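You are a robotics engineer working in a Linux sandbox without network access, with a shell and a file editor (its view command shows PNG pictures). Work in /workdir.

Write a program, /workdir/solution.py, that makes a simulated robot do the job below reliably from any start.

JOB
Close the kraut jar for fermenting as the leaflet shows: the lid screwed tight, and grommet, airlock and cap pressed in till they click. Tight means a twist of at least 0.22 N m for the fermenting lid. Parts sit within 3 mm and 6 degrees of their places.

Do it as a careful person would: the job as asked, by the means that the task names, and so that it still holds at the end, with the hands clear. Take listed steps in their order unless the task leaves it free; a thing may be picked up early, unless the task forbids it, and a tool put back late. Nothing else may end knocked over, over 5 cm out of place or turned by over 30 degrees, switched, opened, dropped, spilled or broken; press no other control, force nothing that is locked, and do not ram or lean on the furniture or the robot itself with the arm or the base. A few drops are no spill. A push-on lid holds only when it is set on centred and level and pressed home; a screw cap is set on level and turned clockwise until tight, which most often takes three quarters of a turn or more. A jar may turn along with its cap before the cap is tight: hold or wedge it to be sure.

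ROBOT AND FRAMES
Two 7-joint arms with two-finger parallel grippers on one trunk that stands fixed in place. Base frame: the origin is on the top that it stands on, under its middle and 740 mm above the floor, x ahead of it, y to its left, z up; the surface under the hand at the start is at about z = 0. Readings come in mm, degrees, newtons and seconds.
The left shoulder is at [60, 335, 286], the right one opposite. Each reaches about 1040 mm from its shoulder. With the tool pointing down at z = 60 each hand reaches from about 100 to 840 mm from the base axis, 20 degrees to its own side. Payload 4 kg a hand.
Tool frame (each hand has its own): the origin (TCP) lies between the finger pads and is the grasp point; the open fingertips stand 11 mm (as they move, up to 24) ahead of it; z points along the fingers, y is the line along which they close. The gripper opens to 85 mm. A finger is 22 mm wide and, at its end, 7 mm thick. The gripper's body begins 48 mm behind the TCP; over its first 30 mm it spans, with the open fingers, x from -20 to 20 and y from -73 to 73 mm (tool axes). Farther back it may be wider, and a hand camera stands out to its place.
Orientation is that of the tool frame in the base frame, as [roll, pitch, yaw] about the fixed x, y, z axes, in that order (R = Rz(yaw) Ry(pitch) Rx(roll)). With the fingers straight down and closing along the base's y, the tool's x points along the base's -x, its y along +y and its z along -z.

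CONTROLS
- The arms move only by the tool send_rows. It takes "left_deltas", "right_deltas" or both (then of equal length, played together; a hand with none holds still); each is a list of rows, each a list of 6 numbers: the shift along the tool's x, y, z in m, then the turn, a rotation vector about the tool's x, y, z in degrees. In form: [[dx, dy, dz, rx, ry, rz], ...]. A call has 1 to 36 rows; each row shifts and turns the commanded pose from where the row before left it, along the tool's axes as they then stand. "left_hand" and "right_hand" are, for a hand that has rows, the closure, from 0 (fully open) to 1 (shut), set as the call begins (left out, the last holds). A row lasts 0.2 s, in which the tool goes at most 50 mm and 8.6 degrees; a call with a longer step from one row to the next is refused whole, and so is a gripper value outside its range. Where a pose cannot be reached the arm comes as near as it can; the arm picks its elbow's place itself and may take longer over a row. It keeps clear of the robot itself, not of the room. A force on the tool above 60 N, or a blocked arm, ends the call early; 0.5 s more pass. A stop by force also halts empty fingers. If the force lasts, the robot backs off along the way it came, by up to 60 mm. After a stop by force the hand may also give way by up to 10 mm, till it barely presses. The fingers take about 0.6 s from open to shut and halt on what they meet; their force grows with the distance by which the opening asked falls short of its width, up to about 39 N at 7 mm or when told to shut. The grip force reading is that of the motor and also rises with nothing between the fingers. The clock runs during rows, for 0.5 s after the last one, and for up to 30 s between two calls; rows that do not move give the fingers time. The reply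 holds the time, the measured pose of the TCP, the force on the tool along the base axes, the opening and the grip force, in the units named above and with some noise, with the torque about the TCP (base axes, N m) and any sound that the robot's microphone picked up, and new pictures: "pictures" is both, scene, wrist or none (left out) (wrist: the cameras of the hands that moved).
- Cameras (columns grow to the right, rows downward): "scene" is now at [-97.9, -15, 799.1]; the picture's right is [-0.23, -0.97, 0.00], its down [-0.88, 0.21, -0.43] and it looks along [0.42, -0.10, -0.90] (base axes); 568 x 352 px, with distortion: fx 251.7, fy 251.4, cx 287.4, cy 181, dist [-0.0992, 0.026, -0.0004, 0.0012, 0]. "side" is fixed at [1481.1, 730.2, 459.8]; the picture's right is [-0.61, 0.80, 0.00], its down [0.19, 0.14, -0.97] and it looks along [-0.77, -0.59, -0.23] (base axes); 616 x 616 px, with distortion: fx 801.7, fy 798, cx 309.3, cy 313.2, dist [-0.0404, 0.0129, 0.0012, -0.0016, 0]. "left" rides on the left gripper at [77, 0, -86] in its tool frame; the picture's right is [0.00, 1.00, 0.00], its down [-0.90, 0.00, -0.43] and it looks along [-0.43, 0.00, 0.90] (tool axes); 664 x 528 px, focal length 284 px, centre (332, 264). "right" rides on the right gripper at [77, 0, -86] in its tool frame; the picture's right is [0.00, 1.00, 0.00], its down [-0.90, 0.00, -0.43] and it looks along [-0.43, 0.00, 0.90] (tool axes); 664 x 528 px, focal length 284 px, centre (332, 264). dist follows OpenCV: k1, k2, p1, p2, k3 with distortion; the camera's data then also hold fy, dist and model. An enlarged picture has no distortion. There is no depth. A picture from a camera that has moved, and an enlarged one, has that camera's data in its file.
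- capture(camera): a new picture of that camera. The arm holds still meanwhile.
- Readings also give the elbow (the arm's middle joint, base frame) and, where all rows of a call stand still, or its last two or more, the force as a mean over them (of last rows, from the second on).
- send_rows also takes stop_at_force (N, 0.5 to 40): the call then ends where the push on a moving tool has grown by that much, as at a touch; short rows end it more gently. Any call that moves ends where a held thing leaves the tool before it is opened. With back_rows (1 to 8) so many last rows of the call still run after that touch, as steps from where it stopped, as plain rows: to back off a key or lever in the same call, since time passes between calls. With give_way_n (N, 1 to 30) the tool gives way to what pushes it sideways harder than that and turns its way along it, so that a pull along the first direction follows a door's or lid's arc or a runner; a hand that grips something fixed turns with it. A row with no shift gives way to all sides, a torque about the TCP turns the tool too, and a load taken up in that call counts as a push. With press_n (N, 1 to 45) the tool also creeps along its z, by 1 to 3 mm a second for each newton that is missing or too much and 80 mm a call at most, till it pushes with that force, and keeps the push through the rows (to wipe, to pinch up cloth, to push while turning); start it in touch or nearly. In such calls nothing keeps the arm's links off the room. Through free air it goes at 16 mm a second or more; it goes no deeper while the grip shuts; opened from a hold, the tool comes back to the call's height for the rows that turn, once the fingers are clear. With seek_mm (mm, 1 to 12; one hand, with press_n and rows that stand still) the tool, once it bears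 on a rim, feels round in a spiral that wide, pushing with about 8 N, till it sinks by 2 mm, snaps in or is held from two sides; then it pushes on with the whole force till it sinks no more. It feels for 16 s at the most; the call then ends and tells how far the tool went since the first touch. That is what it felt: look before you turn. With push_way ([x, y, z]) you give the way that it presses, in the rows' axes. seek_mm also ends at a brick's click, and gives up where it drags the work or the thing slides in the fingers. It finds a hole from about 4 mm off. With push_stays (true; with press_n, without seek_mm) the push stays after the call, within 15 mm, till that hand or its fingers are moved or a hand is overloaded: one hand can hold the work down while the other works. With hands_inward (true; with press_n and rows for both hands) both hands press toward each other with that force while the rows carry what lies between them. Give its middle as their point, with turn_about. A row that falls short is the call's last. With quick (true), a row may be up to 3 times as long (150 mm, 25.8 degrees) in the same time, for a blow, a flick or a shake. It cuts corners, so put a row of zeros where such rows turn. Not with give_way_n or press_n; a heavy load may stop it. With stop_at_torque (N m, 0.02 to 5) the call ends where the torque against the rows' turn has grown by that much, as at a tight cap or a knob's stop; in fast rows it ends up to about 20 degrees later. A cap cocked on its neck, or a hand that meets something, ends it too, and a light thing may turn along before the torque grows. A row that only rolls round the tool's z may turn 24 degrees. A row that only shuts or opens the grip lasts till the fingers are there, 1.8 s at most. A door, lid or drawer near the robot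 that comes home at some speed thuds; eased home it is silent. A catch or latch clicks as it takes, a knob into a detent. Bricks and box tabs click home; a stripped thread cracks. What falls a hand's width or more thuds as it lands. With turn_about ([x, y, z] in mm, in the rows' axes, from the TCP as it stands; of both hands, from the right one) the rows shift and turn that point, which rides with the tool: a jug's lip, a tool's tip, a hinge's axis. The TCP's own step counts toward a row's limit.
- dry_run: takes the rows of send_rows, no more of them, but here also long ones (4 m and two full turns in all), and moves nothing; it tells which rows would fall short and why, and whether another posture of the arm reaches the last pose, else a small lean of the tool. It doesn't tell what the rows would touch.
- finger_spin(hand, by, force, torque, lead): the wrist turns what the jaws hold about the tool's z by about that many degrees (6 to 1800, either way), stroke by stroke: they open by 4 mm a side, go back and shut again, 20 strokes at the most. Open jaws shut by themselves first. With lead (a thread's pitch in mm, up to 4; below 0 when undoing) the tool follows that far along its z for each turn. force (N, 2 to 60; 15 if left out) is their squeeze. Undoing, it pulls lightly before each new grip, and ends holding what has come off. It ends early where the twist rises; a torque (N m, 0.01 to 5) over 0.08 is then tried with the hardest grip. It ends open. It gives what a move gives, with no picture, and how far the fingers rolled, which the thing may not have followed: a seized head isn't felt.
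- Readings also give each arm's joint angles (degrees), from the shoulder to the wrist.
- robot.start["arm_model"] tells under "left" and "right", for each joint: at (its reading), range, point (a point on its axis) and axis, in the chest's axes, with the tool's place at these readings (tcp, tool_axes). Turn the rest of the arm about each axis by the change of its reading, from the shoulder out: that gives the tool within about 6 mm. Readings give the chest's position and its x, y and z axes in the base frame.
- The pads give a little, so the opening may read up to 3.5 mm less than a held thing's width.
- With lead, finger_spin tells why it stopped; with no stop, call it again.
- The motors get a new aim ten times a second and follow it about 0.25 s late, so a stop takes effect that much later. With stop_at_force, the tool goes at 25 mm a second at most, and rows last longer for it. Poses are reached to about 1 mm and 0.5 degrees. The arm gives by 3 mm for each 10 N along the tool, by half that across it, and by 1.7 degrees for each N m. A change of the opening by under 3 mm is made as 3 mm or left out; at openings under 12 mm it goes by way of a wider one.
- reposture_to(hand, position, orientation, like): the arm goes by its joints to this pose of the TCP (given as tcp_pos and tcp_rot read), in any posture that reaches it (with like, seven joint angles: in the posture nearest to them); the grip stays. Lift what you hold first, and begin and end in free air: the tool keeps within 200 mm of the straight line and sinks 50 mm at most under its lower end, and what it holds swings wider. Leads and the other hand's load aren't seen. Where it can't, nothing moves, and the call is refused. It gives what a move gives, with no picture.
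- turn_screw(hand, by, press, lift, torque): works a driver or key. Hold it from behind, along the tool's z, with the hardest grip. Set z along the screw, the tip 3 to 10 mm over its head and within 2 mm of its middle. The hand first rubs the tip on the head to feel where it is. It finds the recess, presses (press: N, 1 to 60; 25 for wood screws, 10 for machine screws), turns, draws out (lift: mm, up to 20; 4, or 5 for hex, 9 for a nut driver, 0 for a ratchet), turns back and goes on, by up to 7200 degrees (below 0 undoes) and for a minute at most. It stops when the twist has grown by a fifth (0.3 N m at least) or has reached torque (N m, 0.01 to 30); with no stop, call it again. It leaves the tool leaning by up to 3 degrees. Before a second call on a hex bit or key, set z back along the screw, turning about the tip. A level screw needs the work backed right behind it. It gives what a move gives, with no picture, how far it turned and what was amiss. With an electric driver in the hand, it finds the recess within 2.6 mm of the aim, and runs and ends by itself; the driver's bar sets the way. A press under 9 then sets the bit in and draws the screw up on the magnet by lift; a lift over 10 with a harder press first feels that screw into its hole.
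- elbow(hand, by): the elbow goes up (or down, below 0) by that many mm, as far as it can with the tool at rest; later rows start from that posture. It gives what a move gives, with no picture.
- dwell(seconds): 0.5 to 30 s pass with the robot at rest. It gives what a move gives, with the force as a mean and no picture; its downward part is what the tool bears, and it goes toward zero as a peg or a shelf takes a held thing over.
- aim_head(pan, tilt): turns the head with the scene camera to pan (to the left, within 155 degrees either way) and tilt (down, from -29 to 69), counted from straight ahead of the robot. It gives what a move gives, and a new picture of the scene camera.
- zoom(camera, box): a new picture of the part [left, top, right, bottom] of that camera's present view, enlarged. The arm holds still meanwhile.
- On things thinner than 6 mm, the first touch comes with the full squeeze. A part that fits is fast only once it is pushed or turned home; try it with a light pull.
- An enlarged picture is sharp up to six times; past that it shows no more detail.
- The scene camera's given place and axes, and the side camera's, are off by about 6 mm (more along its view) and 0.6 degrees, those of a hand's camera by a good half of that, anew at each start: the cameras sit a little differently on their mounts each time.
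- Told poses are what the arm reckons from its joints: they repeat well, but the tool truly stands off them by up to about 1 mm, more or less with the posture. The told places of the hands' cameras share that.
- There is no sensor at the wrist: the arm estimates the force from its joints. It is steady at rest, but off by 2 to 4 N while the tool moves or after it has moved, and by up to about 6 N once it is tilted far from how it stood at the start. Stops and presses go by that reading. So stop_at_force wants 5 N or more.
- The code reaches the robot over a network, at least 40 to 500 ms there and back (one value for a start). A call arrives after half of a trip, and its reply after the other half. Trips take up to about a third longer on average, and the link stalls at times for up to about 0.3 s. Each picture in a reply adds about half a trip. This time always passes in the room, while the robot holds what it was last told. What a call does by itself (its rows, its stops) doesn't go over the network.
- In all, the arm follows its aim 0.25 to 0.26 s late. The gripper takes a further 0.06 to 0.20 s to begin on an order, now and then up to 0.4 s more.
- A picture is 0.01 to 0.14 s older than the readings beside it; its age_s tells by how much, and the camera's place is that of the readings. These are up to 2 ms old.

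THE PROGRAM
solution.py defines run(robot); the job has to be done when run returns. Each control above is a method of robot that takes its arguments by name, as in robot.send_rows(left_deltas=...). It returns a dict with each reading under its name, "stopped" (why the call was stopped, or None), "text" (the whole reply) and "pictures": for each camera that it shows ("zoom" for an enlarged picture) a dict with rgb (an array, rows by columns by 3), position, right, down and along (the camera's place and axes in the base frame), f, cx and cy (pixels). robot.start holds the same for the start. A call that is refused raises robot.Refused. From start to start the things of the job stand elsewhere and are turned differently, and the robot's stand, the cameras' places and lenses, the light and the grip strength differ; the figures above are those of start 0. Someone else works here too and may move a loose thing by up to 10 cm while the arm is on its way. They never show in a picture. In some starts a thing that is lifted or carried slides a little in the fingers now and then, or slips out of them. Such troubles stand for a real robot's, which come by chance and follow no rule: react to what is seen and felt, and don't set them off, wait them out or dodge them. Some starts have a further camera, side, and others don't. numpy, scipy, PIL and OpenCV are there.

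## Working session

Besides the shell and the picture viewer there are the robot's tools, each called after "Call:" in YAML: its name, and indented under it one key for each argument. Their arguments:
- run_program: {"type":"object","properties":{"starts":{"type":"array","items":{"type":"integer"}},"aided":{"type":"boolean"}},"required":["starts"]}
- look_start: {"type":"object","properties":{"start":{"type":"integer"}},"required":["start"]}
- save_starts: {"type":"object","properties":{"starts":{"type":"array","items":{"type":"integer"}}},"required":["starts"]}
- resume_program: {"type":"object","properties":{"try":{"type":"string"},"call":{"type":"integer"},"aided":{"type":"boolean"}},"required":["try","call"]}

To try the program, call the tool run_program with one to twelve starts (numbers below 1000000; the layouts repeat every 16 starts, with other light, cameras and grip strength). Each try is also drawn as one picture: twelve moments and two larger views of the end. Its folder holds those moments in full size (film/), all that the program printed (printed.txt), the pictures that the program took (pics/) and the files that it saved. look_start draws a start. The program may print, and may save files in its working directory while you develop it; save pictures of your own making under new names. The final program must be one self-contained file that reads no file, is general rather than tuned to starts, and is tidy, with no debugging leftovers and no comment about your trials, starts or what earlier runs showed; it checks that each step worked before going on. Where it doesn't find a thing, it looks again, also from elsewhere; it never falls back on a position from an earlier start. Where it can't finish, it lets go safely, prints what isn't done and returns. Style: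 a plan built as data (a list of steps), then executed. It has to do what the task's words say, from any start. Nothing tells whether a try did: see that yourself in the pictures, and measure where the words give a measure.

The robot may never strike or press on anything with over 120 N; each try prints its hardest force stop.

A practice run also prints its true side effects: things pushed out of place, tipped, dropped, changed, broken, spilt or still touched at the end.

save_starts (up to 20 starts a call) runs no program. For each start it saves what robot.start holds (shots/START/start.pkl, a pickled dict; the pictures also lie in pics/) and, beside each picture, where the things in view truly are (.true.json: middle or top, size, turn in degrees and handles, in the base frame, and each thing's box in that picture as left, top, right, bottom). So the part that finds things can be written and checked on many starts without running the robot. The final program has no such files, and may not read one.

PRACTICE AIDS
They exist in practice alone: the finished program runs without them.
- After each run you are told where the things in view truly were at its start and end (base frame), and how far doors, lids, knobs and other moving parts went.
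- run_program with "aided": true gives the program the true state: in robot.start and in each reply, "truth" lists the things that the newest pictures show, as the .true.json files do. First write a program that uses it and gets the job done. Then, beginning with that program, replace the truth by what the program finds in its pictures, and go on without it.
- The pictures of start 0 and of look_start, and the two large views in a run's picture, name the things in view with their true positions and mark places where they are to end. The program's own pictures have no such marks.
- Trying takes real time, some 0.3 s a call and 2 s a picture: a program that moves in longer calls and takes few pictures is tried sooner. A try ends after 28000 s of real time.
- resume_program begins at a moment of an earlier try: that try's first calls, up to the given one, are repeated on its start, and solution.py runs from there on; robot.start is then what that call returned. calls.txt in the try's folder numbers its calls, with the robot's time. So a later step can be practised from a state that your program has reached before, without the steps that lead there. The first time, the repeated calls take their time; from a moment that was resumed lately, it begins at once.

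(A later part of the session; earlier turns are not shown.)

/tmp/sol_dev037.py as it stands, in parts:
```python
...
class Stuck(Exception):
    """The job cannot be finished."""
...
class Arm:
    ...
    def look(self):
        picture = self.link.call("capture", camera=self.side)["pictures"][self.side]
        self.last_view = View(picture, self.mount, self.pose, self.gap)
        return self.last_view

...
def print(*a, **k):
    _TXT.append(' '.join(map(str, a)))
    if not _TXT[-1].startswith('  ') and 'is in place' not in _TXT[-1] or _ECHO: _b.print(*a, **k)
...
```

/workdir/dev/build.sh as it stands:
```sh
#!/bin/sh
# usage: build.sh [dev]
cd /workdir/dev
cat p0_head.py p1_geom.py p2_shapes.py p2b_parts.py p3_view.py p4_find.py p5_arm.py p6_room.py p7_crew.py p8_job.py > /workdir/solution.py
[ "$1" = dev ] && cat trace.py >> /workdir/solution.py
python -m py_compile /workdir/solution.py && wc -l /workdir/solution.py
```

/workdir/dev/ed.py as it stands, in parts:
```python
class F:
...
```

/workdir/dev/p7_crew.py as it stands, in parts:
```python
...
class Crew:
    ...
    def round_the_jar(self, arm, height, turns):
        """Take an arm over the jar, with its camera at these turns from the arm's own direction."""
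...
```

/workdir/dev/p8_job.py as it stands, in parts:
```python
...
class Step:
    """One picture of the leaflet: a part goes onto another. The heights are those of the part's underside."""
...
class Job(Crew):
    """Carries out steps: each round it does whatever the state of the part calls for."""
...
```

```bash
cd /workdir/dev; cat p3_view.py p4_find.py
```

```text
# ----------------------------------------------------------------------------- pictures

TABLE_RGB = vec(165, 135, 100)


class Mount:
    """How a camera truly sits, against the place that is told for it, and how it renders the table."""

    def __init__(self):
        self.error = np.zeros(6)
        self.table_rgb = None

    def correct(self, told):
        return told @ Pose(self.error[:3], turn(self.error[3:]))


class View:
    """One picture, free of distortion, with its camera and the fingers that stand in its way."""

    def __init__(self, picture, mount, tool=None, gap=None):
        self.f, self.centre = picture["f"], vec(picture["cx"], picture["cy"])
        self.rgb = np.ascontiguousarray(picture["rgb"])
        if picture.get("dist") is not None:
            lens = np.array([[self.f, 0, self.centre[0]], [0, picture.get("fy", self.f), self.centre[1]], [0, 0, 1]])
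            plain = lens.copy()
            plain[1, 1] = self.f
            self.rgb = cv2.undistort(self.rgb, lens, np.array(picture["dist"], float), None, plain)
        u, _, vt = np.linalg.svd(np.c_[picture["right"], picture["down"], picture["along"]])
        self.told = Pose(picture["position"], u @ vt)
        self.mount, self.tool, self.gap = mount, tool, gap
        self.size = np.array(self.rgb.shape[1::-1])
        self.smooth = cv2.GaussianBlur(np.sqrt(self.rgb.astype(np.float32) / 255), (0, 0), 0.8)
        self.table_rgb = mount.table_rgb = self.table_colour()

    def table_colour(self):
        """The table's colour just ahead of the robot; a narrow view keeps what its camera saw last."""
        places = np.mgrid[100:700:12, -200:200:12, 0:1].reshape(3, -1).T
        places = places[self.shows(places)]
        last = self.mount.table_rgb
        if len(places) < 60 or (last is not None and self.f > self.size[0]):
            return TABLE_RGB if last is None else last
        colours = self.sample(self.project(places)[None], self.rgb)[0] + 1.0
        if last is not None:
            ratios = np.log(colours / last)
            colours = colours[(np.ptp(ratios, axis=1) < 0.2) & (np.abs(ratios[:, 1]) < 0.5)]
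        return np.median(colours, 0) if len(colours) >= 40 else last

    @cached_property
    def hsv(self):
        """Hue (-60 to 300), saturation and brightness, balanced so that the table has brightness 1."""
        balanced = self.smooth ** 2 * (255 * TABLE_RGB / self.table_rgb / TABLE_RGB[0]).astype(np.float32)
        hsv = cv2.cvtColor(balanced, cv2.COLOR_RGB2HSV)
        hsv[..., 0] = (hsv[..., 0] + 60) % 360 - 60
        return hsv

    def coloured(self, colour):
        low, high = np.array(colour, float).T
        return cv2.inRange(self.hsv, low, high) > 0

    @property
    def camera(self):
        return self.mount.correct(self.told)

    def project(self, points, camera=None):
        local = (camera or self.camera).local(points)
        return local[..., :2] / np.maximum(local[..., 2:], 1.0) * self.f + self.centre - 0.5

    def on_level(self, pixels, z):
        """Where the rays through these pixels meet the height z."""
        camera, pixels = self.camera, np.asarray(pixels, float)
        rays = np.concatenate([(pixels + 0.5 - self.centre) / self.f, np.ones(pixels.shape[:-1] + (1,))], -1)
        rays = rays @ camera.R.T
        return camera.p + rays * (z - camera.p[2]) / np.minimum(rays[..., 2:], -1e-3)

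    def scale(self, point):
        """Pixels per mm at a point."""
        return self.f / max(self.camera.local(point)[2], 1.0)

    def shows(self, points, border=2):
        pixels = self.project(points)
        inside = ((pixels > border) & (pixels < self.size - 1 - border)).all(-1)
        if self.tool is None:
            return inside
        return inside & ~behind_fingers(self.tool.local(points), self.tool.local(self.camera.p), self.gap)

    def sample(self, pixels, image=None):
        pixels = np.asarray(pixels, np.float32)
        flat = pixels.reshape(-1, pixels.shape[-2], 2)
        image = self.smooth if image is None else image
        values = cv2.remap(image, flat[..., 0], flat[..., 1], cv2.INTER_LINEAR, borderMode=cv2.BORDER_REPLICATE)
        return values.reshape(pixels.shape[:-1] + image.shape[2:])

    def cover(self, shape, pose):
        """The mask of the pixels that a thing covers."""
        mask = np.zeros(self.rgb.shape[:2], np.uint8)
        camera = pose.inverse() @ self.camera
        faces = shape.faces
        for face in self.project(faces, camera) if isinstance(faces, np.ndarray) else [self.project(f, camera) for f in faces]:
            cv2.fillConvexPoly(mask, np.round(np.clip(face, -4000, 4000) * 8).astype(np.int32), 1, shift=3)
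        return mask > 0


def tip_reach(gap):
    """How far the fingertips stand ahead of the TCP at an opening."""
    return np.sqrt(57.5 ** 2 - (gap / 2 - 5) ** 2) - 32.6


def finger_boxes(gap):
    """Pad, backing, knuckle, links and body of both fingers as (low, high) corners in the tool frame."""
    y, tip = gap / 2, tip_reach(gap)
    one = np.array([[(-11, y, tip - 38), (11, y + 7, tip)],
                    [(-7.5, y + 7, tip - 43), (7.5, y + 14, tip - 6)],
                    [(-14, y - 1, tip - 56), (14, y + 31, tip - 38)],
                    [(-20, min(y, 0.6 * y + 4), -60), (20, 61 + 0.28 * y, tip - 56)],
                    [(-20, 0, -100), (20, 61 + 0.28 * y, -56)]])
    other = one.copy()
    other[:, :, 1] = -one[:, ::-1, 1]
    return np.concatenate([one, other])


def behind_fingers(points, eye, gap):
    """Which points (tool frame) the gripper hides from its own camera."""
    boxes = finger_boxes(gap) + vec(-0.8, 0.8)[:, None]
    way = (points - eye)[..., None, None, :] + 1e-9
    crossings = (boxes - eye) / way
    enter, leave = crossings.min(-2).max(-1), crossings.max(-2).min(-1)
    return ((enter < leave) & (enter < 1) & (leave > 0)).any(-1)


# ----------------------------------------------------------------------------- fitting shapes to edges

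EDGE_FLOOR = 0.006


def in_sight(view, points, screens):
    """Which points are in the picture and not behind the fingers or one of the screens: (shape, pose) pairs."""
    seen = view.shows(points)
    for shape, pose in screens:
        seen &= ~shape.hides(pose.local(points), pose.local(view.camera.p))
    return seen


def visible_edges(view, shape, pose, screens=()):
    """A thing's edge points in view: in its own frame, in the picture, and their normals there."""
    points, tangents = shape.outline(pose.local(view.camera.p))
    placed = pose.carry(points)
    seen = in_sight(view, placed, screens)
    pixels = view.project(placed[seen])
    along = view.project(pose.carry(points + 0.1 * tangents)[seen]) - pixels
    along /= np.linalg.norm(along, axis=1, keepdims=True) + 1e-12
    return points[seen], pixels, along[:, ::-1] * [1, -1]


def edge_profiles(view, pixels, normals, reach):
    """How sharply the colour changes at whole-pixel steps along each normal."""
    steps = np.arange(-reach - 1, reach + 2)
    across = pixels[:, None] + normals[:, None] * steps[:, None]
    along = normals[:, None, ::-1] * [1, -1]
    colours = sum(view.sample(across + along * side) for side in (-1.5, 0, 1.5)) / 3
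    change = (colours[:, 2:] - colours[:, :-2]) / 2
    grey = change.mean(-1, keepdims=True)
    return np.sqrt(grey[..., 0] ** 2 + 3 * ((change - grey) ** 2).sum(-1))


def nearest_edges(view, pixels, normals, reach):
    """For each point, the offset along its normal to the likeliest edge, and how clear that edge is."""
    reach = int(np.ceil(reach)) + 1
    strength = edge_profiles(view, pixels, normals, reach)
    before, middle, after = strength[:, :-2], strength[:, 1:-1], strength[:, 2:]
    steps = np.arange(1 - reach, reach)
    clear = np.where((middle > before) & (middle >= after), middle ** 2 / (middle ** 2 + EDGE_FLOOR ** 2), 0)
    best = (clear * np.sqrt(middle) * np.exp(-(steps / reach) ** 2 * 2)).argmax(1)
    rows = np.arange(len(pixels))
    a, b, c = before[rows, best], middle[rows, best], after[rows, best]
    return steps[best] + np.clip((a - c) / (2 * np.minimum(a - 2 * b + c, -1e-9)), -0.5, 0.5), clear[rows, best]


def fit_edges(sights, place, spread, reaches, screens=()):
    """Least squares on edges; gives the poses and the unknowns. sights: (view, shape) pairs; place(x) gives the
    shapes' poses; spread: how far each unknown is expected from zero; reaches: search widths in mm, round by round."""
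    spread = np.array(spread, float)
    x = np.zeros(len(spread))
    for reach in reaches:
        found = []
        for (view, shape), pose in zip(sights, place(x)):
            points, pixels, normals = visible_edges(view, shape, pose, screens)
            width = max(2.0, reach * view.scale(pose.carry(shape.middle)))
            offsets, clear = nearest_edges(view, pixels, normals, width) if len(points) else (np.zeros(0),) * 2
            found.append((points, normals, pixels + normals * offsets[:, None], clear, np.full(len(points), width)))

        def misses(values):
            return np.concatenate([((view.project(pose.carry(f[0])) - f[2]) * f[1]).sum(1)
                                   for (view, _), pose, f in zip(sights, place(values), found)])

        clear, width = (np.concatenate([f[i] for f in found]) for i in (3, 4))
        miss = misses(x)
        slopes = np.array([(misses(x + 0.01 * axis) - miss) / 0.01 for axis in np.eye(len(x))]).T
        step = np.zeros(len(x))
        for softness in (1.0, 0.6, 0.4, 0.3):
            weights = clear / (1 + ((miss + slopes @ step) / (softness * width)) ** 2) ** 2 / (0.5 * width) ** 2
            step = -np.linalg.solve(slopes.T @ (slopes * weights[:, None]) + np.diag(spread ** -2),
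                                    slopes.T @ (weights * miss) + x / spread ** 2)
        x = x + step
    return place(x), x


def edge_support(view, shape, pose, screens=()):
    """The share of a thing's visible edges that the picture bears out."""
    points, pixels, normals = visible_edges(view, shape, pose, screens)
    if len(points) < 20:
        return 0.0
    width = max(1.2, 0.4 * view.scale(pose.carry(shape.middle)))
    offsets, clear = nearest_edges(view, pixels, normals, 2 * width)
    return float(np.mean(clear * (np.abs(offsets) < width)))


def edge_votes(view, shape, pose, shifts, spacing, screens):
    """How much edge the outline meets under each of these shifts."""
    points, _, normals = visible_edges(view, shape, pose, screens)
    if len(points) < 20:
        return np.zeros(len(shifts))
    every = 1 + len(points) // 250
    points, normals = points[::every], normals[::every]
    width = max(1.0, spacing * view.scale(pose.carry(shape.middle)))
    soft = view.smooth if width < 1.3 else cv2.GaussianBlur(view.smooth, (0, 0), 0.6 * width)
    moved = view.project(pose.carry(points) + shifts[:, None])
    change = (view.sample(moved + normals * width, soft) - view.sample(moved - normals * width, soft)) / 2
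    grey = change.mean(-1, keepdims=True)
    strength = np.sqrt(grey[..., 0] ** 2 + 3 * ((change - grey) ** 2).sum(-1))
    return (strength / (strength + 4 * EDGE_FLOOR)).mean(1)


def slide_to_edges(views, shape, pose, ways, reach, screens=()):
    """The pose, shifted along two directions by up to reach mm, whose outline meets the most edges."""
    scale = max(view.scale(pose.carry(shape.middle)) for view in views)
    ticks = np.linspace(-reach, reach, int(np.clip(reach * scale, 5, 14)) * 2 + 1)
    shifts = np.stack(np.meshgrid(ticks, ticks), -1).reshape(-1, 2) @ np.array(ways)
    votes = sum(edge_votes(view, shape, pose, shifts, ticks[1] - ticks[0], screens) for view in views)
    return pose.shifted(shifts[votes.argmax()]) if votes.any() else pose


LEVEL = (vec(1, 0, 0), vec(0, 1, 0))
FINE = (2.5, 1.5, 1.0, 0.6, 0.4, 0.4)


def fit_pose(views, shape, pose, spread, reaches=FINE, screens=()):
    """Refine a pose; spread gives the play in x, y, z (mm) and about them (degrees), 0 where it is fixed."""
    free = np.flatnonzero(spread)

    def place(x):
        step = np.zeros(6)
        step[free] = x
        return [pose.nudged(step, shape.middle)] * len(views)

    return fit_edges([(view, shape) for view in views], place, np.array(spread)[free], reaches, screens)[0][0]


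# ----------------------------------------------------------------------------- finding things

@dataclass
class Sighting:
    view: View
    pose: Pose
    score: float


def stands(pose):
    return pose.z[2] > 0.9


def lies(pose):
    return abs(pose.z[2]) <= 0.9


def share_in_view(view, shape, pose, screens=()):
    outline = shape.outline(pose.local(view.camera.p))[0]
    return len(visible_edges(view, shape, pose, screens)[0]) / max(len(outline), 1)


def match(view, thing, pose, screens=()):
    """From 0 to 1: how well the picture shows the thing at that pose, by its edges and its colour."""
    if share_in_view(view, thing.shape, pose, screens) < 0.4:
        return 0.0
    support = edge_support(view, thing.shape, pose, screens)
    skin = pose.carry(thing.shape.skin)
    pixels = view.project(skin[in_sight(view, skin, [(thing.shape, pose), *screens])]).round().astype(int)
    share = view.coloured(thing.colour)[pixels[:, 1], pixels[:, 0]].sum() / max(len(pixels), 1)
    return support * float(np.interp(share, (0.05, 0.4), (0.85 if thing.dark_hole else 0.0, 1.0)))


def on_table(places):
    distances = np.hypot(places[..., 0], places[..., 1])
    return (distances > 62) & (distances < 1150) & (places[..., 0] > -150)


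def blobs(view, mask, z, least, most):
    """The patches of a mask that would cover between least and most mm^2 at the height z: (place, patch)."""
    count, labels, stats, centres = cv2.connectedComponentsWithStats(mask.astype(np.uint8))
    places = view.on_level(centres, z)
    depths = view.camera.local(places)[:, 2]
    areas = stats[:, 4] * (depths / view.f) ** 2 * depths / np.linalg.norm(places - view.camera.p, axis=1)
    good = (areas > least) & (areas < most) & (stats[:, 4] > 5) & on_table(places) & view.shows(places)
    return [(places[i], labels == i) for i in sorted(np.flatnonzero(good[1:]) + 1, key=lambda i: -areas[i])]


def likely_places(view, thing, ignore):
    """Where patches of the thing's colour, or dark spots like its hole, lie in a picture."""
    shape = thing.shape
    plan = np.pi * shape.radius ** 2
    mask = cv2.morphologyEx((view.coloured(thing.colour) & ~ignore).astype(np.uint8), cv2.MORPH_OPEN, np.ones((2, 2)))
    found = blobs(view, mask, shape.height / 2, 0.12 * plan, 2 * plan + 4 * shape.radius * shape.height)[:6]
    if thing.dark_hole:
        value = view.hsv[..., 2]
        size = int(28 * view.scale(view.on_level(view.size / 2, 0))) | 1
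        dark = value < 0.72 * cv2.morphologyEx(value, cv2.MORPH_CLOSE, np.ones((size + 4, size + 4)))
        for place, _ in blobs(view, dark & ~ignore, shape.height, 30, 260):
            around = np.median(view.sample(view.project(place + ring(14, 0)[0])[None], view.hsv)[0], 0)
            if 10 < around[0] < 36 and around[2] > 0.55:
                found.append((place, None))
    return found


def first_guesses(view, thing, place, patch, tilt):
    """The resting poses at a place that are worth fitting."""
    shape = thing.shape
    if isinstance(shape, Prism):
        return [shape.resting(place, 0, yaw) for yaw in (0, 22, 45, 68)]
    if tilt % 180 == 0:
        return [shape.resting(place, tilt)]
    if patch is None:
        return []
    rated = []
    for yaw in range(0, 360, 18):
        pose = shape.resting(place, tilt, yaw)
        cover = cv2.moments(view.cover(shape, pose).astype(np.uint8))
        if cover["m00"]:
            pose = pose.shifted(place - view.on_level(vec(cover["m10"], cover["m01"]) / cover["m00"], place[2]))
            cover = view.cover(shape, pose)
            rated.append((np.count_nonzero(cover & patch) / np.count_nonzero(cover | patch), yaw, pose))
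    rated.sort(key=lambda entry: -entry[0])
    opposite = [entry for entry in rated if abs(wrap(entry[1] - rated[0][1])) > 120]
    return [pose for overlap, _, pose in rated[:1] + opposite[:1] if overlap > 0.35]


def settle(views, shape, pose, reach, screens=()):
    """Fit a resting thing: it may shift over its support and turn about the upright."""
    turns = isinstance(shape, Prism) or abs(pose.z[2]) < 0.99
    pose = slide_to_edges(views, shape, pose, LEVEL, reach, screens)
    return fit_pose(views, shape, pose, (3, 3, 0, 0, 0, 10 if turns else 0), (3, 2, 1.2, 0.7, 0.4), screens)


def sightings(view, thing, tilts, ignore, near=None, within=np.inf):
    """All places in one picture where the thing seems to rest, the best first."""
    found = []
    for place, patch in likely_places(view, thing, ignore):
        if near is not None and np.hypot(*(place - near)[:2]) > within:
            continue
        for tilt in tilts:
            for guess in first_guesses(view, thing, place, patch, tilt):
                if share_in_view(view, thing.shape, guess) > 0.6:
                    pose = settle([view], thing.shape, guess, 5 if patch is None else 6 + thing.shape.radius / 4)
                    found.append(Sighting(view, pose, match(view, thing, pose)))
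    return sorted((s for s in found if s.score > 0.5), key=lambda s: -s.score)


def agreed(found, shape):
    """Of sightings from several pictures, those of the one place that has the most support: one per picture."""
    middles = np.array([s.pose.carry(shape.middle) for s in found]).reshape(-1, 3)
    groups = []
    for middle in middles:
        close = [s for s, other in zip(found, middles) if np.linalg.norm(other - middle) < 22]
        groups.append(list({id(s.view): s for s in sorted(close, key=lambda s: s.score)}.values()))
    return max(groups, key=lambda group: sum((s.score - 0.45) ** 2 for s in group), default=[])


def best_rest(views, thing, guesses, reach, screens=()):
    """How well the best of some resting poses suits the pictures, and that pose. A lying one is also tried end for end."""
    shape, fits = thing.shape, []
    turned = [(guess.nudged(vec(0, 0, 0, 0, 0, 180), shape.belly), 0.04) for guess in guesses if lies(guess)]
    for guess, doubt in [(guess, 0.0) for guess in guesses] + turned:
        pose = settle(views, shape, guess, reach, screens)
        fits.append((np.mean([match(view, thing, pose, screens) for view in views]) - doubt, pose))
    return max(fits, key=lambda fit: fit[0])


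def best_fit(thing, group):
    """How well the best resting pose suits all pictures of a group of sightings, and that pose."""
    views, guesses = list(dict.fromkeys(s.view for s in group)), []
    for s in sorted(group, key=lambda s: -s.score):
        if all(angle_between(s.pose.z, guess.z) > 25 for guess in guesses):
            guesses.append(s.pose)
    return best_rest(views, thing, guesses, 6)


def fit_raised(views, shape, pose, screens, play=3.0, reach=5.0):
    """Fit a part on the jar, where it may also stand high or lean."""
    pose = slide_to_edges(views, shape, pose, LEVEL, reach, screens)
    return fit_pose(views, shape, pose, (2, 2, play, 1.5 * play, 1.5 * play, 0), (play,) + FINE, screens)


def fit_in_hand(view, part, held):
    """A held part's pose in the tool frame, and how well it matches. Between the pads it may have slid or tipped,
    and rubber is squashed."""
    tool, shape, soft = view.tool, part.shape, part.grip.squashes > 0

    def squashed(extra=0.0):
        return tool @ Pose(R=np.diag([1, min(1, view.gap / part.grip.width - 0.02) + extra if soft else 1, 1]))

    def moved(start, x):
        return start.nudged(x[:6], start.local(vec(0, 0, 12)))

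    fits = []
    for tip, reach in [(0, 0)] + [(tip, 16) for tip in (0, 6, -6, 14, -14, 25, -25, 40, -40)]:
        start = moved(held, vec(0, 0, 0, 0, tip, 0))
        if reach:
            shift = slide_to_edges([view], shape, squashed() @ start, tool.R.T[::2], reach).p - (squashed() @ start).p
            start = start.shifted(shift @ tool.R)
        (pose,), x = fit_edges([(view, shape)], lambda x: [squashed(x[6]) @ moved(start, x)], (2, 0.5, 2, 2, 5, 2, 0.02), FINE)
        fits.append((match(view, part, pose) - 0.002 * (abs(tip) + reach), moved(start, x)))
        if fits[-1][0] > 0.78:
            break
    return max(fits, key=lambda fit: fit[0])


def jar_place(views):
    """The middle of the largest patch of kraut, or None."""
    places = []
    for view in views:
        mask = cv2.morphologyEx(view.coloured(JAR.colour).astype(np.uint8), cv2.MORPH_OPEN, np.ones((3, 3)))
        patches = blobs(view, mask, 65, 2500, 22000)
        if patches:
            places.append(min(patches, key=lambda found: np.median(view.hsv[found[1], 0]))[0])
    return np.median(places, 0) * [1, 1, 0] if places else None


def fit_jar(views, place):
    """The jar's pose from several pictures at once, as its glass shows too many edges for one."""
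    shape = JAR.shape
    guesses = [slide_to_edges(views, shape, shape.resting(place, 0, yaw), LEVEL, 16) for yaw in range(0, 90, 10)]
    pose = max(guesses, key=lambda guess: sum(edge_votes(v, shape, guess, np.zeros((1, 3)), 1.2, ()) for v in views))
    return fit_pose(views, shape, pose, (2, 2, 0, 0, 0, 5), (1.5, 1.2, 0.8, 0.6, 0.4, 0.4))


def find_leaflet(views, jar):
    """The leaflet's pose, or None: a white board that faces the jar, with bare table round its foot."""
    board = LEAFLET.shape
    inner = vec(board.radius, board.depth, board.height) * [(x, h, h) for x in np.linspace(-0.92, 0.92, 7)
                                                           for h in (0.06, 0.3, 0.6, 0.9)]
    outer = np.array([(x, -18, 0) for x in np.linspace(-200, 200, 7)] + [(x, y, 0) for x in (-230, 230) for y in (0, 25)])
    whites = [cv2.blur(view.coloured(WHITE).astype(np.float32), (7, 7)) for view in views]

    def best(grid):
        along = np.c_[np.cos(np.radians(grid[:, 2])), np.sin(np.radians(grid[:, 2])), 0 * grid[:, 2]]
        axes = np.stack([along, np.cross(UP, along), np.tile(UP, (len(grid), 1))], 1)
        means = []
        for probes in (inner, outer):
            points = probes @ axes + (grid * [1, 1, 0])[:, None]
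            total, weight = 0.0, 0.0
            for view, white in zip(views, whites):
                pixels = view.project(points)
                seen = ((pixels > 0) & (pixels < view.size * [1, 1 if view.tool is None else 0.6])).all(-1)
                total, weight = total + view.sample(pixels, white) * seen, weight + seen
            means.append(((total + 0.15) / (weight + 0.3)).mean(1))
        scores = means[0] - means[1]
        return grid[scores.argmax()], scores.max()

    coarse = np.mgrid[-100:1000:20, -700:700:20, -50:51:10].reshape(3, -1).T.astype(float)
    away = coarse[:, :2] - jar[:2]
    coarse[:, 2] += np.degrees(np.arctan2(away[:, 1], away[:, 0])) - 90
    coarse = coarse[np.abs(np.linalg.norm(away, axis=1) - 370) < 230]
    rough = max((best(part) for part in np.array_split(coarse, 8)), key=lambda found: found[1])[0]
    (x, y, yaw), score = best(rough + np.mgrid[-30:31:5, -30:31:5, -10:11:2].reshape(3, -1).T)
    if score < 0.4:
        return None
    return fit_pose(views, board, Pose((x, y, 0), turn(UP * yaw)), (15, 15, 0, 0, 0, 3), (14, 10, 7, 5))


def calibrate(mount, groups):
    """Set a hand camera's mount so that its sightings of each standing thing meet in one place.
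    What they leave open, such as a turn about the tool's axis, stays as it is told."""
    marks = []
    for index, (shape, group) in enumerate(groups):
        for s in group:
            if s.view.mount is mount and share_in_view(s.view, shape, s.pose) > 0.9:
                middle = fit_pose([s.view], shape, s.pose, (3, 3, 5, 0, 0, 0), (1.5, 1, 0.6, 0.4)).carry(shape.middle)
                seen = s.view.camera.local(middle)
                marks.append((index, s.view, s.pose.carry(shape.middle), seen[:2] / seen[2]))
    starts = {index: middle for index, _, middle, _ in marks}

    def misses(x):
        mount.error = x[:6]
        moves = x[6:].reshape(-1, 2)
        seen = [(view.camera.local(starts[index] + vec(*moves[index], 0)), ray) for index, view, _, ray in marks]
        off = np.ravel([at[:2] - ray * at[2] for at, ray in seen]) / 0.3
        return np.r_[0.5 * np.arcsinh(off), x[:6] / (2.5, 2.5, 5, 0.3, 0.3, 0.3), x[6:] / 100]

    mount.error = least_squares(misses, np.zeros(6 + 2 * len(groups))).x[:6]
```

```bash
cd /workdir/dev; cat p6_room.py; cat chk.py; cat ed.py
```

```text
# ----------------------------------------------------------------------------- room to move

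class Solid:
    """A box, or with one number for its plan a cylinder, between two heights of a frame."""

    def __init__(self, frame, plan, low, high):
        self.frame = frame @ Pose(UP * (low + high) / 2)
        self.half = np.r_[plan, (high - low) / 2]
        self.extent = np.abs(self.frame.R) @ self.half[[0, -2, -1]]

    @classmethod
    def rod(cls, a, b, radius):
        return cls(Pose(a, turn_onto(UP, b - a)), radius, -0.7 * radius, np.linalg.norm(b - a) + 0.7 * radius)

    def distance(self, points):
        local = np.abs(self.frame.local(points))
        if len(self.half) == 2:
            local = np.c_[np.hypot(local[:, 0], local[:, 1]), local[:, 2]]
        over = local - self.half
        return np.linalg.norm(np.maximum(over, 0), axis=1) + np.minimum(over.max(1), 0)


def clearance(solids, points, radii=0.0, enough=40.0):
    """The least distance between solids and balls, counted up to what is enough."""
    low, high = points.min(0) - np.max(radii) - enough, points.max(0) + np.max(radii) + enough
    near = [s for s in solids if (s.frame.p + s.extent > low).all() and (s.frame.p - s.extent < high).all()]
    return min([enough] + [(solid.distance(points) - radii).min() for solid in near])


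def solids_of(thing, pose):
    shape = thing.shape
    if thing is JAR:
        rails = [Solid(pose, plan, 0, 29) for plan in ((65, 40), (40, 65))]
        return rails + [Solid(pose, (48, 48), 0, 108), Solid(pose, 42, 0, 135)]
    if thing is LEAFLET:
        sheet = pose @ Pose(R=turn_onto(UP, vec(0, shape.depth, shape.height)))
        behind = pose @ Pose((0, 300, 0))
        return [Solid(sheet @ Pose((0, 50, 0)), (shape.radius + 12, 62), 0, np.hypot(shape.depth, shape.height) + 12),
                Solid(behind, (shape.radius + 60, 105), 0, 1500)]
    if isinstance(shape, Prism):
        return [Solid(pose, shape.offsets[:2], 0, shape.height)]
    return [Solid(pose, r, z, z_next + 1) for (r, z), (r_next, z_next) in zip(shape.profile, shape.profile[1:])
            if r == r_next > 0 and z_next > z]


HEAD_POLE = [Solid(Pose(), 53, 0, 60), Solid(Pose((-30, 0, 0)), (100, 29), 0, 105),
             Solid.rod(vec(0, 0, 100), vec(-90, 0, 780), 30), Solid(Pose((-110, 0, 0)), 100, 700, 900)]
CAMERA_BOXES = np.array([[(40, -15, -120), (99, 15, -83)], [(-45, -46, -165), (81, 46, -135)],
                         [(-56, -25, -122), (40, 25, -81)]])


def hand_cloud(gap, part=None, held=None):
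    """Points (x, y, z, radius) that stand for a gripper and what it holds, in the tool frame."""
    pieces = []
    for low, high in np.concatenate([finger_boxes(gap), CAMERA_BOXES]):
        slim = low[2] > -35 and high[2] > 0
        counts = np.ceil((high - low) / (9 if slim else 21)).astype(int) + 1
        grid = np.stack(np.meshgrid(*map(np.linspace, low, high, counts)), -1).reshape(-1, 3)
        pieces.append(np.c_[grid, np.full(len(grid), 0 if slim else 4)])
    if part is not None:
        rims = held.carry(np.vstack([ring(r, z, 16)[0] for r, z in part.shape.profile]))
        pieces.append(np.c_[rims, np.zeros(len(rims))])
    return np.vstack(pieces)


@dataclass
class Reach:
    """A checked way for an arm to a tool pose: straight in from the hover pose."""

    arm: Arm
    tool: Pose
    hover: Pose
    posture: np.ndarray
    cost: float
    opening: float = 85.0

    def sight(self, target, solids):
        """By how much the camera's line of sight to a target clears the solids, from the hover pose."""
        return clearance(solids, np.linspace(self.hover.carry((77, 0, -86)), target, 30))


class Room:
    """Where everything is, and the ways for the arms through it."""

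    def __init__(self, arms):
        self.arms, self.where, self.stack = arms, {}, [JAR]
        self.marks = [arm.chain.shoulder[:2] for arm in arms]
        # Walls may stand close outside the shoulders, and shelves hang above the elbows.
        self.bounds = [Solid(Pose((0, y + out * np.sign(y), 0)), (length, 200), low, 1500)
                       for _, y in self.marks for out, length, low in ((305, 420, 0), (125, 2000, 800))]

    @staticmethod
    def aloft(arm, distance, inward):
        """The posture with the elbow up and the hand high, this far from the shoulder and turned toward the middle."""
        shoulder = arm.chain.shoulder
        yaw = -inward * np.sign(shoulder[1])
        return arm.chain.solve(Pose(shoulder * [1, 1, 0] + heading(yaw) * distance + UP * 400, hand_axes(yaw)))

    def parking(self, arm):
        return self.aloft(arm, 245, 10)

    def note(self, thing, pose):
        self.where[thing] = pose
        corners = pose.carry(thing.shape.faces[0]) if thing is LEAFLET else [pose.p]
        self.marks += [corner[:2] for corner in corners]

    def beyond_known(self, points):
        """How far points lie outside the part of the table that things were seen on, where walls may stand."""
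        hull = cv2.convexHull(np.array(self.marks + [(0, 0)], np.float32))[:, 0].astype(float)
        normals = (np.roll(hull, -1, 0) - hull)[:, ::-1] * [1, -1]
        normals /= np.linalg.norm(normals, axis=1, keepdims=True)
        return (points[:, :2] @ normals.T - (normals * hull).sum(1)).max(1)

    def solids(self, arm, skip=()):
        """All that the arm has to keep off while the other arm is parked."""
        solids = HEAD_POLE + self.bounds
        solids += [solid for thing, pose in self.where.items() if thing not in skip for solid in solids_of(thing, pose)]
        for other in self.arms:
            solids.append(Solid(Pose(other.chain.shoulder * [1, 1, 0]), 52, 0, other.chain.shoulder[2]))
            if other is not arm:
                (points,), _, (tool,) = other.chain.place([self.parking(other)])
                joints = [*points[1::2], tool.p - 100 * tool.z]
                solids += [Solid.rod(a, b, 70) for a, b in zip(joints, joints[1:])]
                solids += [Solid(tool @ Pose((22, 0, 0)), (82, 50), -170, -75), Solid(tool, (40, 80), -110, 30)]
        return solids

    def leeway(self, arm, postures, cloud, solids, tools=None):
        """Over some postures: the least distance to a solid, the least height, the most beyond the known table."""
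        joints, _, reckoned = arm.chain.place(postures)
        tools = tools or reckoned
        shoulder, elbow, wrist = joints[:, 1], joints[:, 3], joints[:, 5]
        flange = np.array([tool.p - 145 * tool.z for tool in tools])
        links = np.vstack([a + share * (b - a) for a, b, start in ((shoulder, elbow, 0.45), (elbow, wrist, 0), (wrist, flange, 0))
                           for share in np.linspace(start, 1, 6)])
        hand = np.vstack([tool.carry(cloud[:, :3]) for tool in tools])
        bodies = (links, np.repeat([58, 54, 46], 6 * len(tools))), (hand, np.tile(cloud[:, 3], len(tools)))
        return (min(clearance(solids, points, radii) for points, radii in bodies),
                min((points[:, 2] - radii).min() for points, radii in bodies),
                max((self.beyond_known(points) + radii).max() for points, radii in bodies))

    def reach(self, arm, tool, hover, cloud, solids, least=3.0):
        """The way from a hover pose to a tool pose with its cost, or None where it is out of reach or blocked."""
        tools = [hover.nudged(hover.step_to(tool) * share) for share in (0, 0.4, 0.7, 1)]
        hand, radii = np.vstack([pose.carry(cloud[:, :3]) for pose in tools]), np.tile(cloud[:, 3], len(tools))
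        hand_clear, best = clearance(solids, hand, radii), None
        if hand_clear < least or (hand[:, 2] - radii).min() < -0.5:
            return None
        for swivel in (0, 20, -20, 40, -40):
            if best is not None and best.cost < 0.25 * abs(swivel) + 10 + max(0, 30 - hand_clear):
                break
            postures = [arm.chain.solve(hover, swivel)]
            for pose in tools[1:]:
                postures.append(None if postures[-1] is None else arm.chain.solve(pose, swivel, postures[-1]))
            if postures[-1] is None or np.abs(np.diff(postures, axis=0)).max() > 30:
                continue
            clear, height, beyond = self.leeway(arm, postures, cloud[::9], solids, tools)
            margin, bent = min(map(arm.chain.margin, postures)), min(abs(q[3]) for q in postures)
            if clear >= least and height > -0.5 and beyond < 260 and bent > 14:
                cost = (max(0, 30 - min(clear, hand_clear)) + 0.6 * max(0, 25 - margin) + 0.5 * max(0, 45 - bent)
                        + 0.25 * abs(swivel) + 0.15 * max(0, beyond - 60) + 0.02 * abs(postures[0][6]))
                if best is None or cost < best.cost:
                    best = Reach(arm, tool, hover, postures[0], cost)
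        return best

    def stopovers(self, arm, ends):
        """Postures that a route may pass: its ends raised and drawn in, and high ones with the fingers down."""
        chain, found = arm.chain, []
        for posture, tool in zip(ends, chain.place(ends)[2]):
            inward = unit((chain.shoulder - tool.p) * [1, 1, 0])
            for rise, back in ((60, 0), (150, 0), (260, 0), (60, 80), (150, 150), (100, -100)):
                found.append(chain.solve(tool.shifted(UP * rise + inward * back), chain.swivel(posture), posture))
            for distance, turned in product((320, 500), (-bearing(-inward) * np.sign(chain.shoulder[1]), 25)):
                found.append(np.r_[self.aloft(arm, distance, turned)[:6], posture[6]])
        return [posture for posture in found if posture is not None]

    def route(self, arm, start, goal, cloud, skip=(), barred=(), margin=30.0):
        """Postures that lead to the goal by straight lines in the joints, clear of everything; None if there are none."""
        solids = self.solids(arm, skip)
        ends = [start, goal, self.parking(arm)]
        nodes = ends + self.stopovers(arm, ends)
        at_ends = np.array([self.leeway(arm, [end], cloud, solids) for end in ends])

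        def free(a, b):
            if any(np.abs(nodes[a] - one).max() < 3 and np.abs(nodes[b] - other).max() < 3 for one, other in barred):
                return False
            touched = at_ends[[end for end in range(3) if end in (a, b)]]
            count = int((np.abs(nodes[b] - nodes[a]) / (4, 4, 4, 4, 6, 6, 12)).max()) + 2
            clear, height, beyond = self.leeway(arm, np.linspace(nodes[a], nodes[b], count), cloud, solids)
            return (clear >= min([margin, *touched[:, 0] - 3]) and height >= min([margin + 20, *touched[:, 1] - 3])
                    and beyond <= max(130, *at_ends[:, 2]) + 55 - margin)

        queue, done = [(0.0, [0])], set()
        while queue:
            _, way = heapq.heappop(queue)
            if way[-1] in done or (len(way) > 1 and not free(*way[-2:])):
                continue
            if way[-1] == 1:
                return [nodes[index] for index in way[1:]]
            done.add(way[-1])
            for onward in set(range(len(nodes))) - done:
                longer = way + [onward]
                hops = np.abs(np.diff([nodes[index] for index in longer + [1]], axis=0))
                heapq.heappush(queue, (hops.max(1).sum() + 0.2 * hops.sum() + 25 * len(longer), longer))
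        return None


# ----------------------------------------------------------------------------- ways to take and to put a part

YAWS = range(0, 360, 15)
HOVER = 85.0


def grasps(part, pose, lean, roll, shift, opening):
    """Tool poses that take a part where it rests. The wrist leans and shifts along the fingers' width;
    round a lying part it rolls."""
    grip = part.grip
    point = pose.carry(UP * grip.level)
    depth = grip.bite if stands(pose) else point[2] - (3.5 if lies(pose) else 1.5)
    for yaw in bearing(pose.z) + vec(0, 180) if lies(pose) else YAWS:
        R = turn(pose.z * roll) @ hand_axes(yaw, lean)
        sine, cosine, below = abs(R[2, 0]) + 1e-6, -R[2, 2], depth - (opening / 2 + 7) * abs(R[2, 1])
        aside = -np.sign(R[2, 0]) * np.clip(11 - (below - grip.bite * cosine) / sine, 0, 11 * sine)
        bite = min(grip.bite, (below - (11 - abs(aside)) * sine) / cosine)
        for beside in {grip.beside, -grip.beside} if bite > 0.5 and abs(aside + shift) < 9.5 else ():
            yield Pose(point - R @ vec(aside + shift, beside, tip_reach(grip.width) - bite), R)


def ways_to_take(room, part, pose, leans, slack=18.0):
    """All checked reaches for a part at a pose, the best first; slack is the play between it and the open fingers."""
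    opening, found = part.grip.width + slack, []
    cloud, skip = hand_cloud(opening), [part] + (room.stack if pose.p[2] > 60 else [])
    rolls = (0, 22, -22) if slack < 10 and lies(pose) else (0,)
    shifts = (0, 6, -6) if slack < 10 and part.shape.radius < 22 else (0,)
    for arm in room.arms:
        solids = room.solids(arm, skip)
        for lean, roll, shift in product(leans, rolls, shifts):
            for tool in grasps(part, pose, lean, roll, shift, opening):
                reach = room.reach(arm, tool, tool.shifted(-HOVER * tool.z), cloud, solids)
                if reach is not None:
                    reach.cost += max(0, 25 - reach.sight(pose.carry(part.shape.middle), solids))
                    reach.cost += 0.015 * np.abs(reach.posture - arm.posture).sum()
                    reach.cost += (0.9 if stands(pose) else 0.15) * abs(lean) + 0.5 * abs(roll) + 1.5 * abs(shift)
                    reach.opening = opening
                    found.append(reach)
    return sorted(found, key=lambda reach: reach.cost)


def can_be_righted(room, part, pose):
    return any(reach.tool.z @ pose.z < 0 and reach.cost < 45 for reach in ways_to_take(room, part, pose, (45, -45)))


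def way_to_put(room, arm, start, part, held, goal, rise):
    """The best reach with a clear route that brings a held part down to a goal, which may turn about the upright.
    A part that is laid on its side has to lie so that it can be stood up next."""
    from_above = (goal @ held.inverse()).z[2] < -0.85
    solids = room.solids(arm, [part] + (room.stack if from_above and goal.p[2] > 60 else []))
    cloud, found = hand_cloud(part.grip.width + 10), []
    for yaw in YAWS:
        placed = goal.nudged(np.r_[0, 0, 0, UP * yaw], part.shape.middle)
        tool = placed @ held.inverse()
        reach = room.reach(arm, tool, tool.shifted(UP * rise), cloud, solids)
        if reach is not None and (part is CUP or not lies(goal) or can_be_righted(room, part, placed)):
            reach.cost += 0.02 * np.abs(reach.posture - start).sum()
            found.append(reach)
    laden = hand_cloud(part.grip.width, part, held)
    return next((reach for reach in sorted(found, key=lambda reach: reach.cost)[:5]
                 if room.route(arm, start, reach.posture, laden, [part])
                 and room.route(arm, reach.posture, room.parking(arm), cloud, [part])), None)


def free_places(room, arm, part):
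    """Open places on the table that are easy to reach, the best first."""
    places = np.mgrid[150:700:25, -300:301:25, 15:16].reshape(3, -1).T.astype(float)
    solids = room.solids(arm, [part])
    space = np.min([solid.distance(places) for solid in solids], 0) - part.shape.radius
    costs = (np.maximum(0, 90 - space) + np.maximum(0, 180 - np.linalg.norm(places - room.where[JAR].p, axis=1))
             + sum(0.3 * np.maximum(0, np.abs(np.linalg.norm((places - a.chain.shoulder)[:, :2], axis=1) - 450) - 80)
                   * (1 if a is arm else 0.3) for a in room.arms))
    usable = (space > 25) & (room.beyond_known(places) < -10)
    return places[usable][np.argsort(costs[usable])] * [1, 1, 0]
import pickle,glob,sys
for f in sorted(glob.glob('/workdir/runs/%s*/rec.pkl'%sys.argv[1])):
    L=pickle.load(open(f,'rb'))
    a=[i for i,l in enumerate(L) if isinstance(l[2],dict) and ('leant' in l[2].get('text','') or 'hardest' in l[2].get('text',''))]; b=[i for i,l in enumerate(L) if isinstance(l[2],str)]
    if a or b: print(f.split('/')[-2],'leant',a,'refused',b)
class F:
    def __init__(s,f): s.f='/workdir/dev/'+f; s.s=open(s.f).read()
    def __call__(s,a,b):
        assert s.s.count(a)==1,(s.s.count(a),a)
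        s.s=s.s.replace(a,b); open(s.f,'w').write(s.s)
```

```bash
cd /workdir/dev
python - <<'E'
from ed import F
r=F('p8_job.py')
r("""    tips_above: float = 0.0   # the fingertips stay above this, and the part drops the rest of the way
""","""    tips_above: float = 0.0   # the fingertips stay above this, and the part drops the rest of the way
    let_go_at: float = 0.0    # so it does from this height, where the arm would jolt the jar by landing it
""")
r("return max(step.home - 3, step.tips_above - tips)","return max(step.home - 3, step.tips_above - tips, step.let_go_at)")
r("fasten=Job.screw_tight),","fasten=Job.screw_tight, let_go_at=131),")
r("        job.survey()\n","        job.get_ready()\n")
r=F('p7_crew.py')
r('''    def survey(self):
        """Find the jar, the leaflet and the parts, and learn how each hand's camera sits."""
        room = self.room
        for arm in self.arms:
''','''    def get_ready(self):
        for _ in range(3):
            try:
                return self.survey()
            except (Setback, self.refusal) as setback:
                print(setback)
        raise Stuck("the arms do not get round the table")

    def survey(self):
        """Find the jar, the leaflet and the parts, and learn how each hand's camera sits."""
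        room = self.room
        for arm in sorted(self.arms, key=lambda arm: arm is not self.active):
''')
r("        for arm in self.arms:\n            wide += [arm.look() for _ in self.round_the_jar(arm, 380","        for arm in self.arms:\n            wide += [arm.look() for _ in self.round_the_jar(arm, 380")
E
./build.sh dev
```

```text
1958 /workdir/solution.py
```

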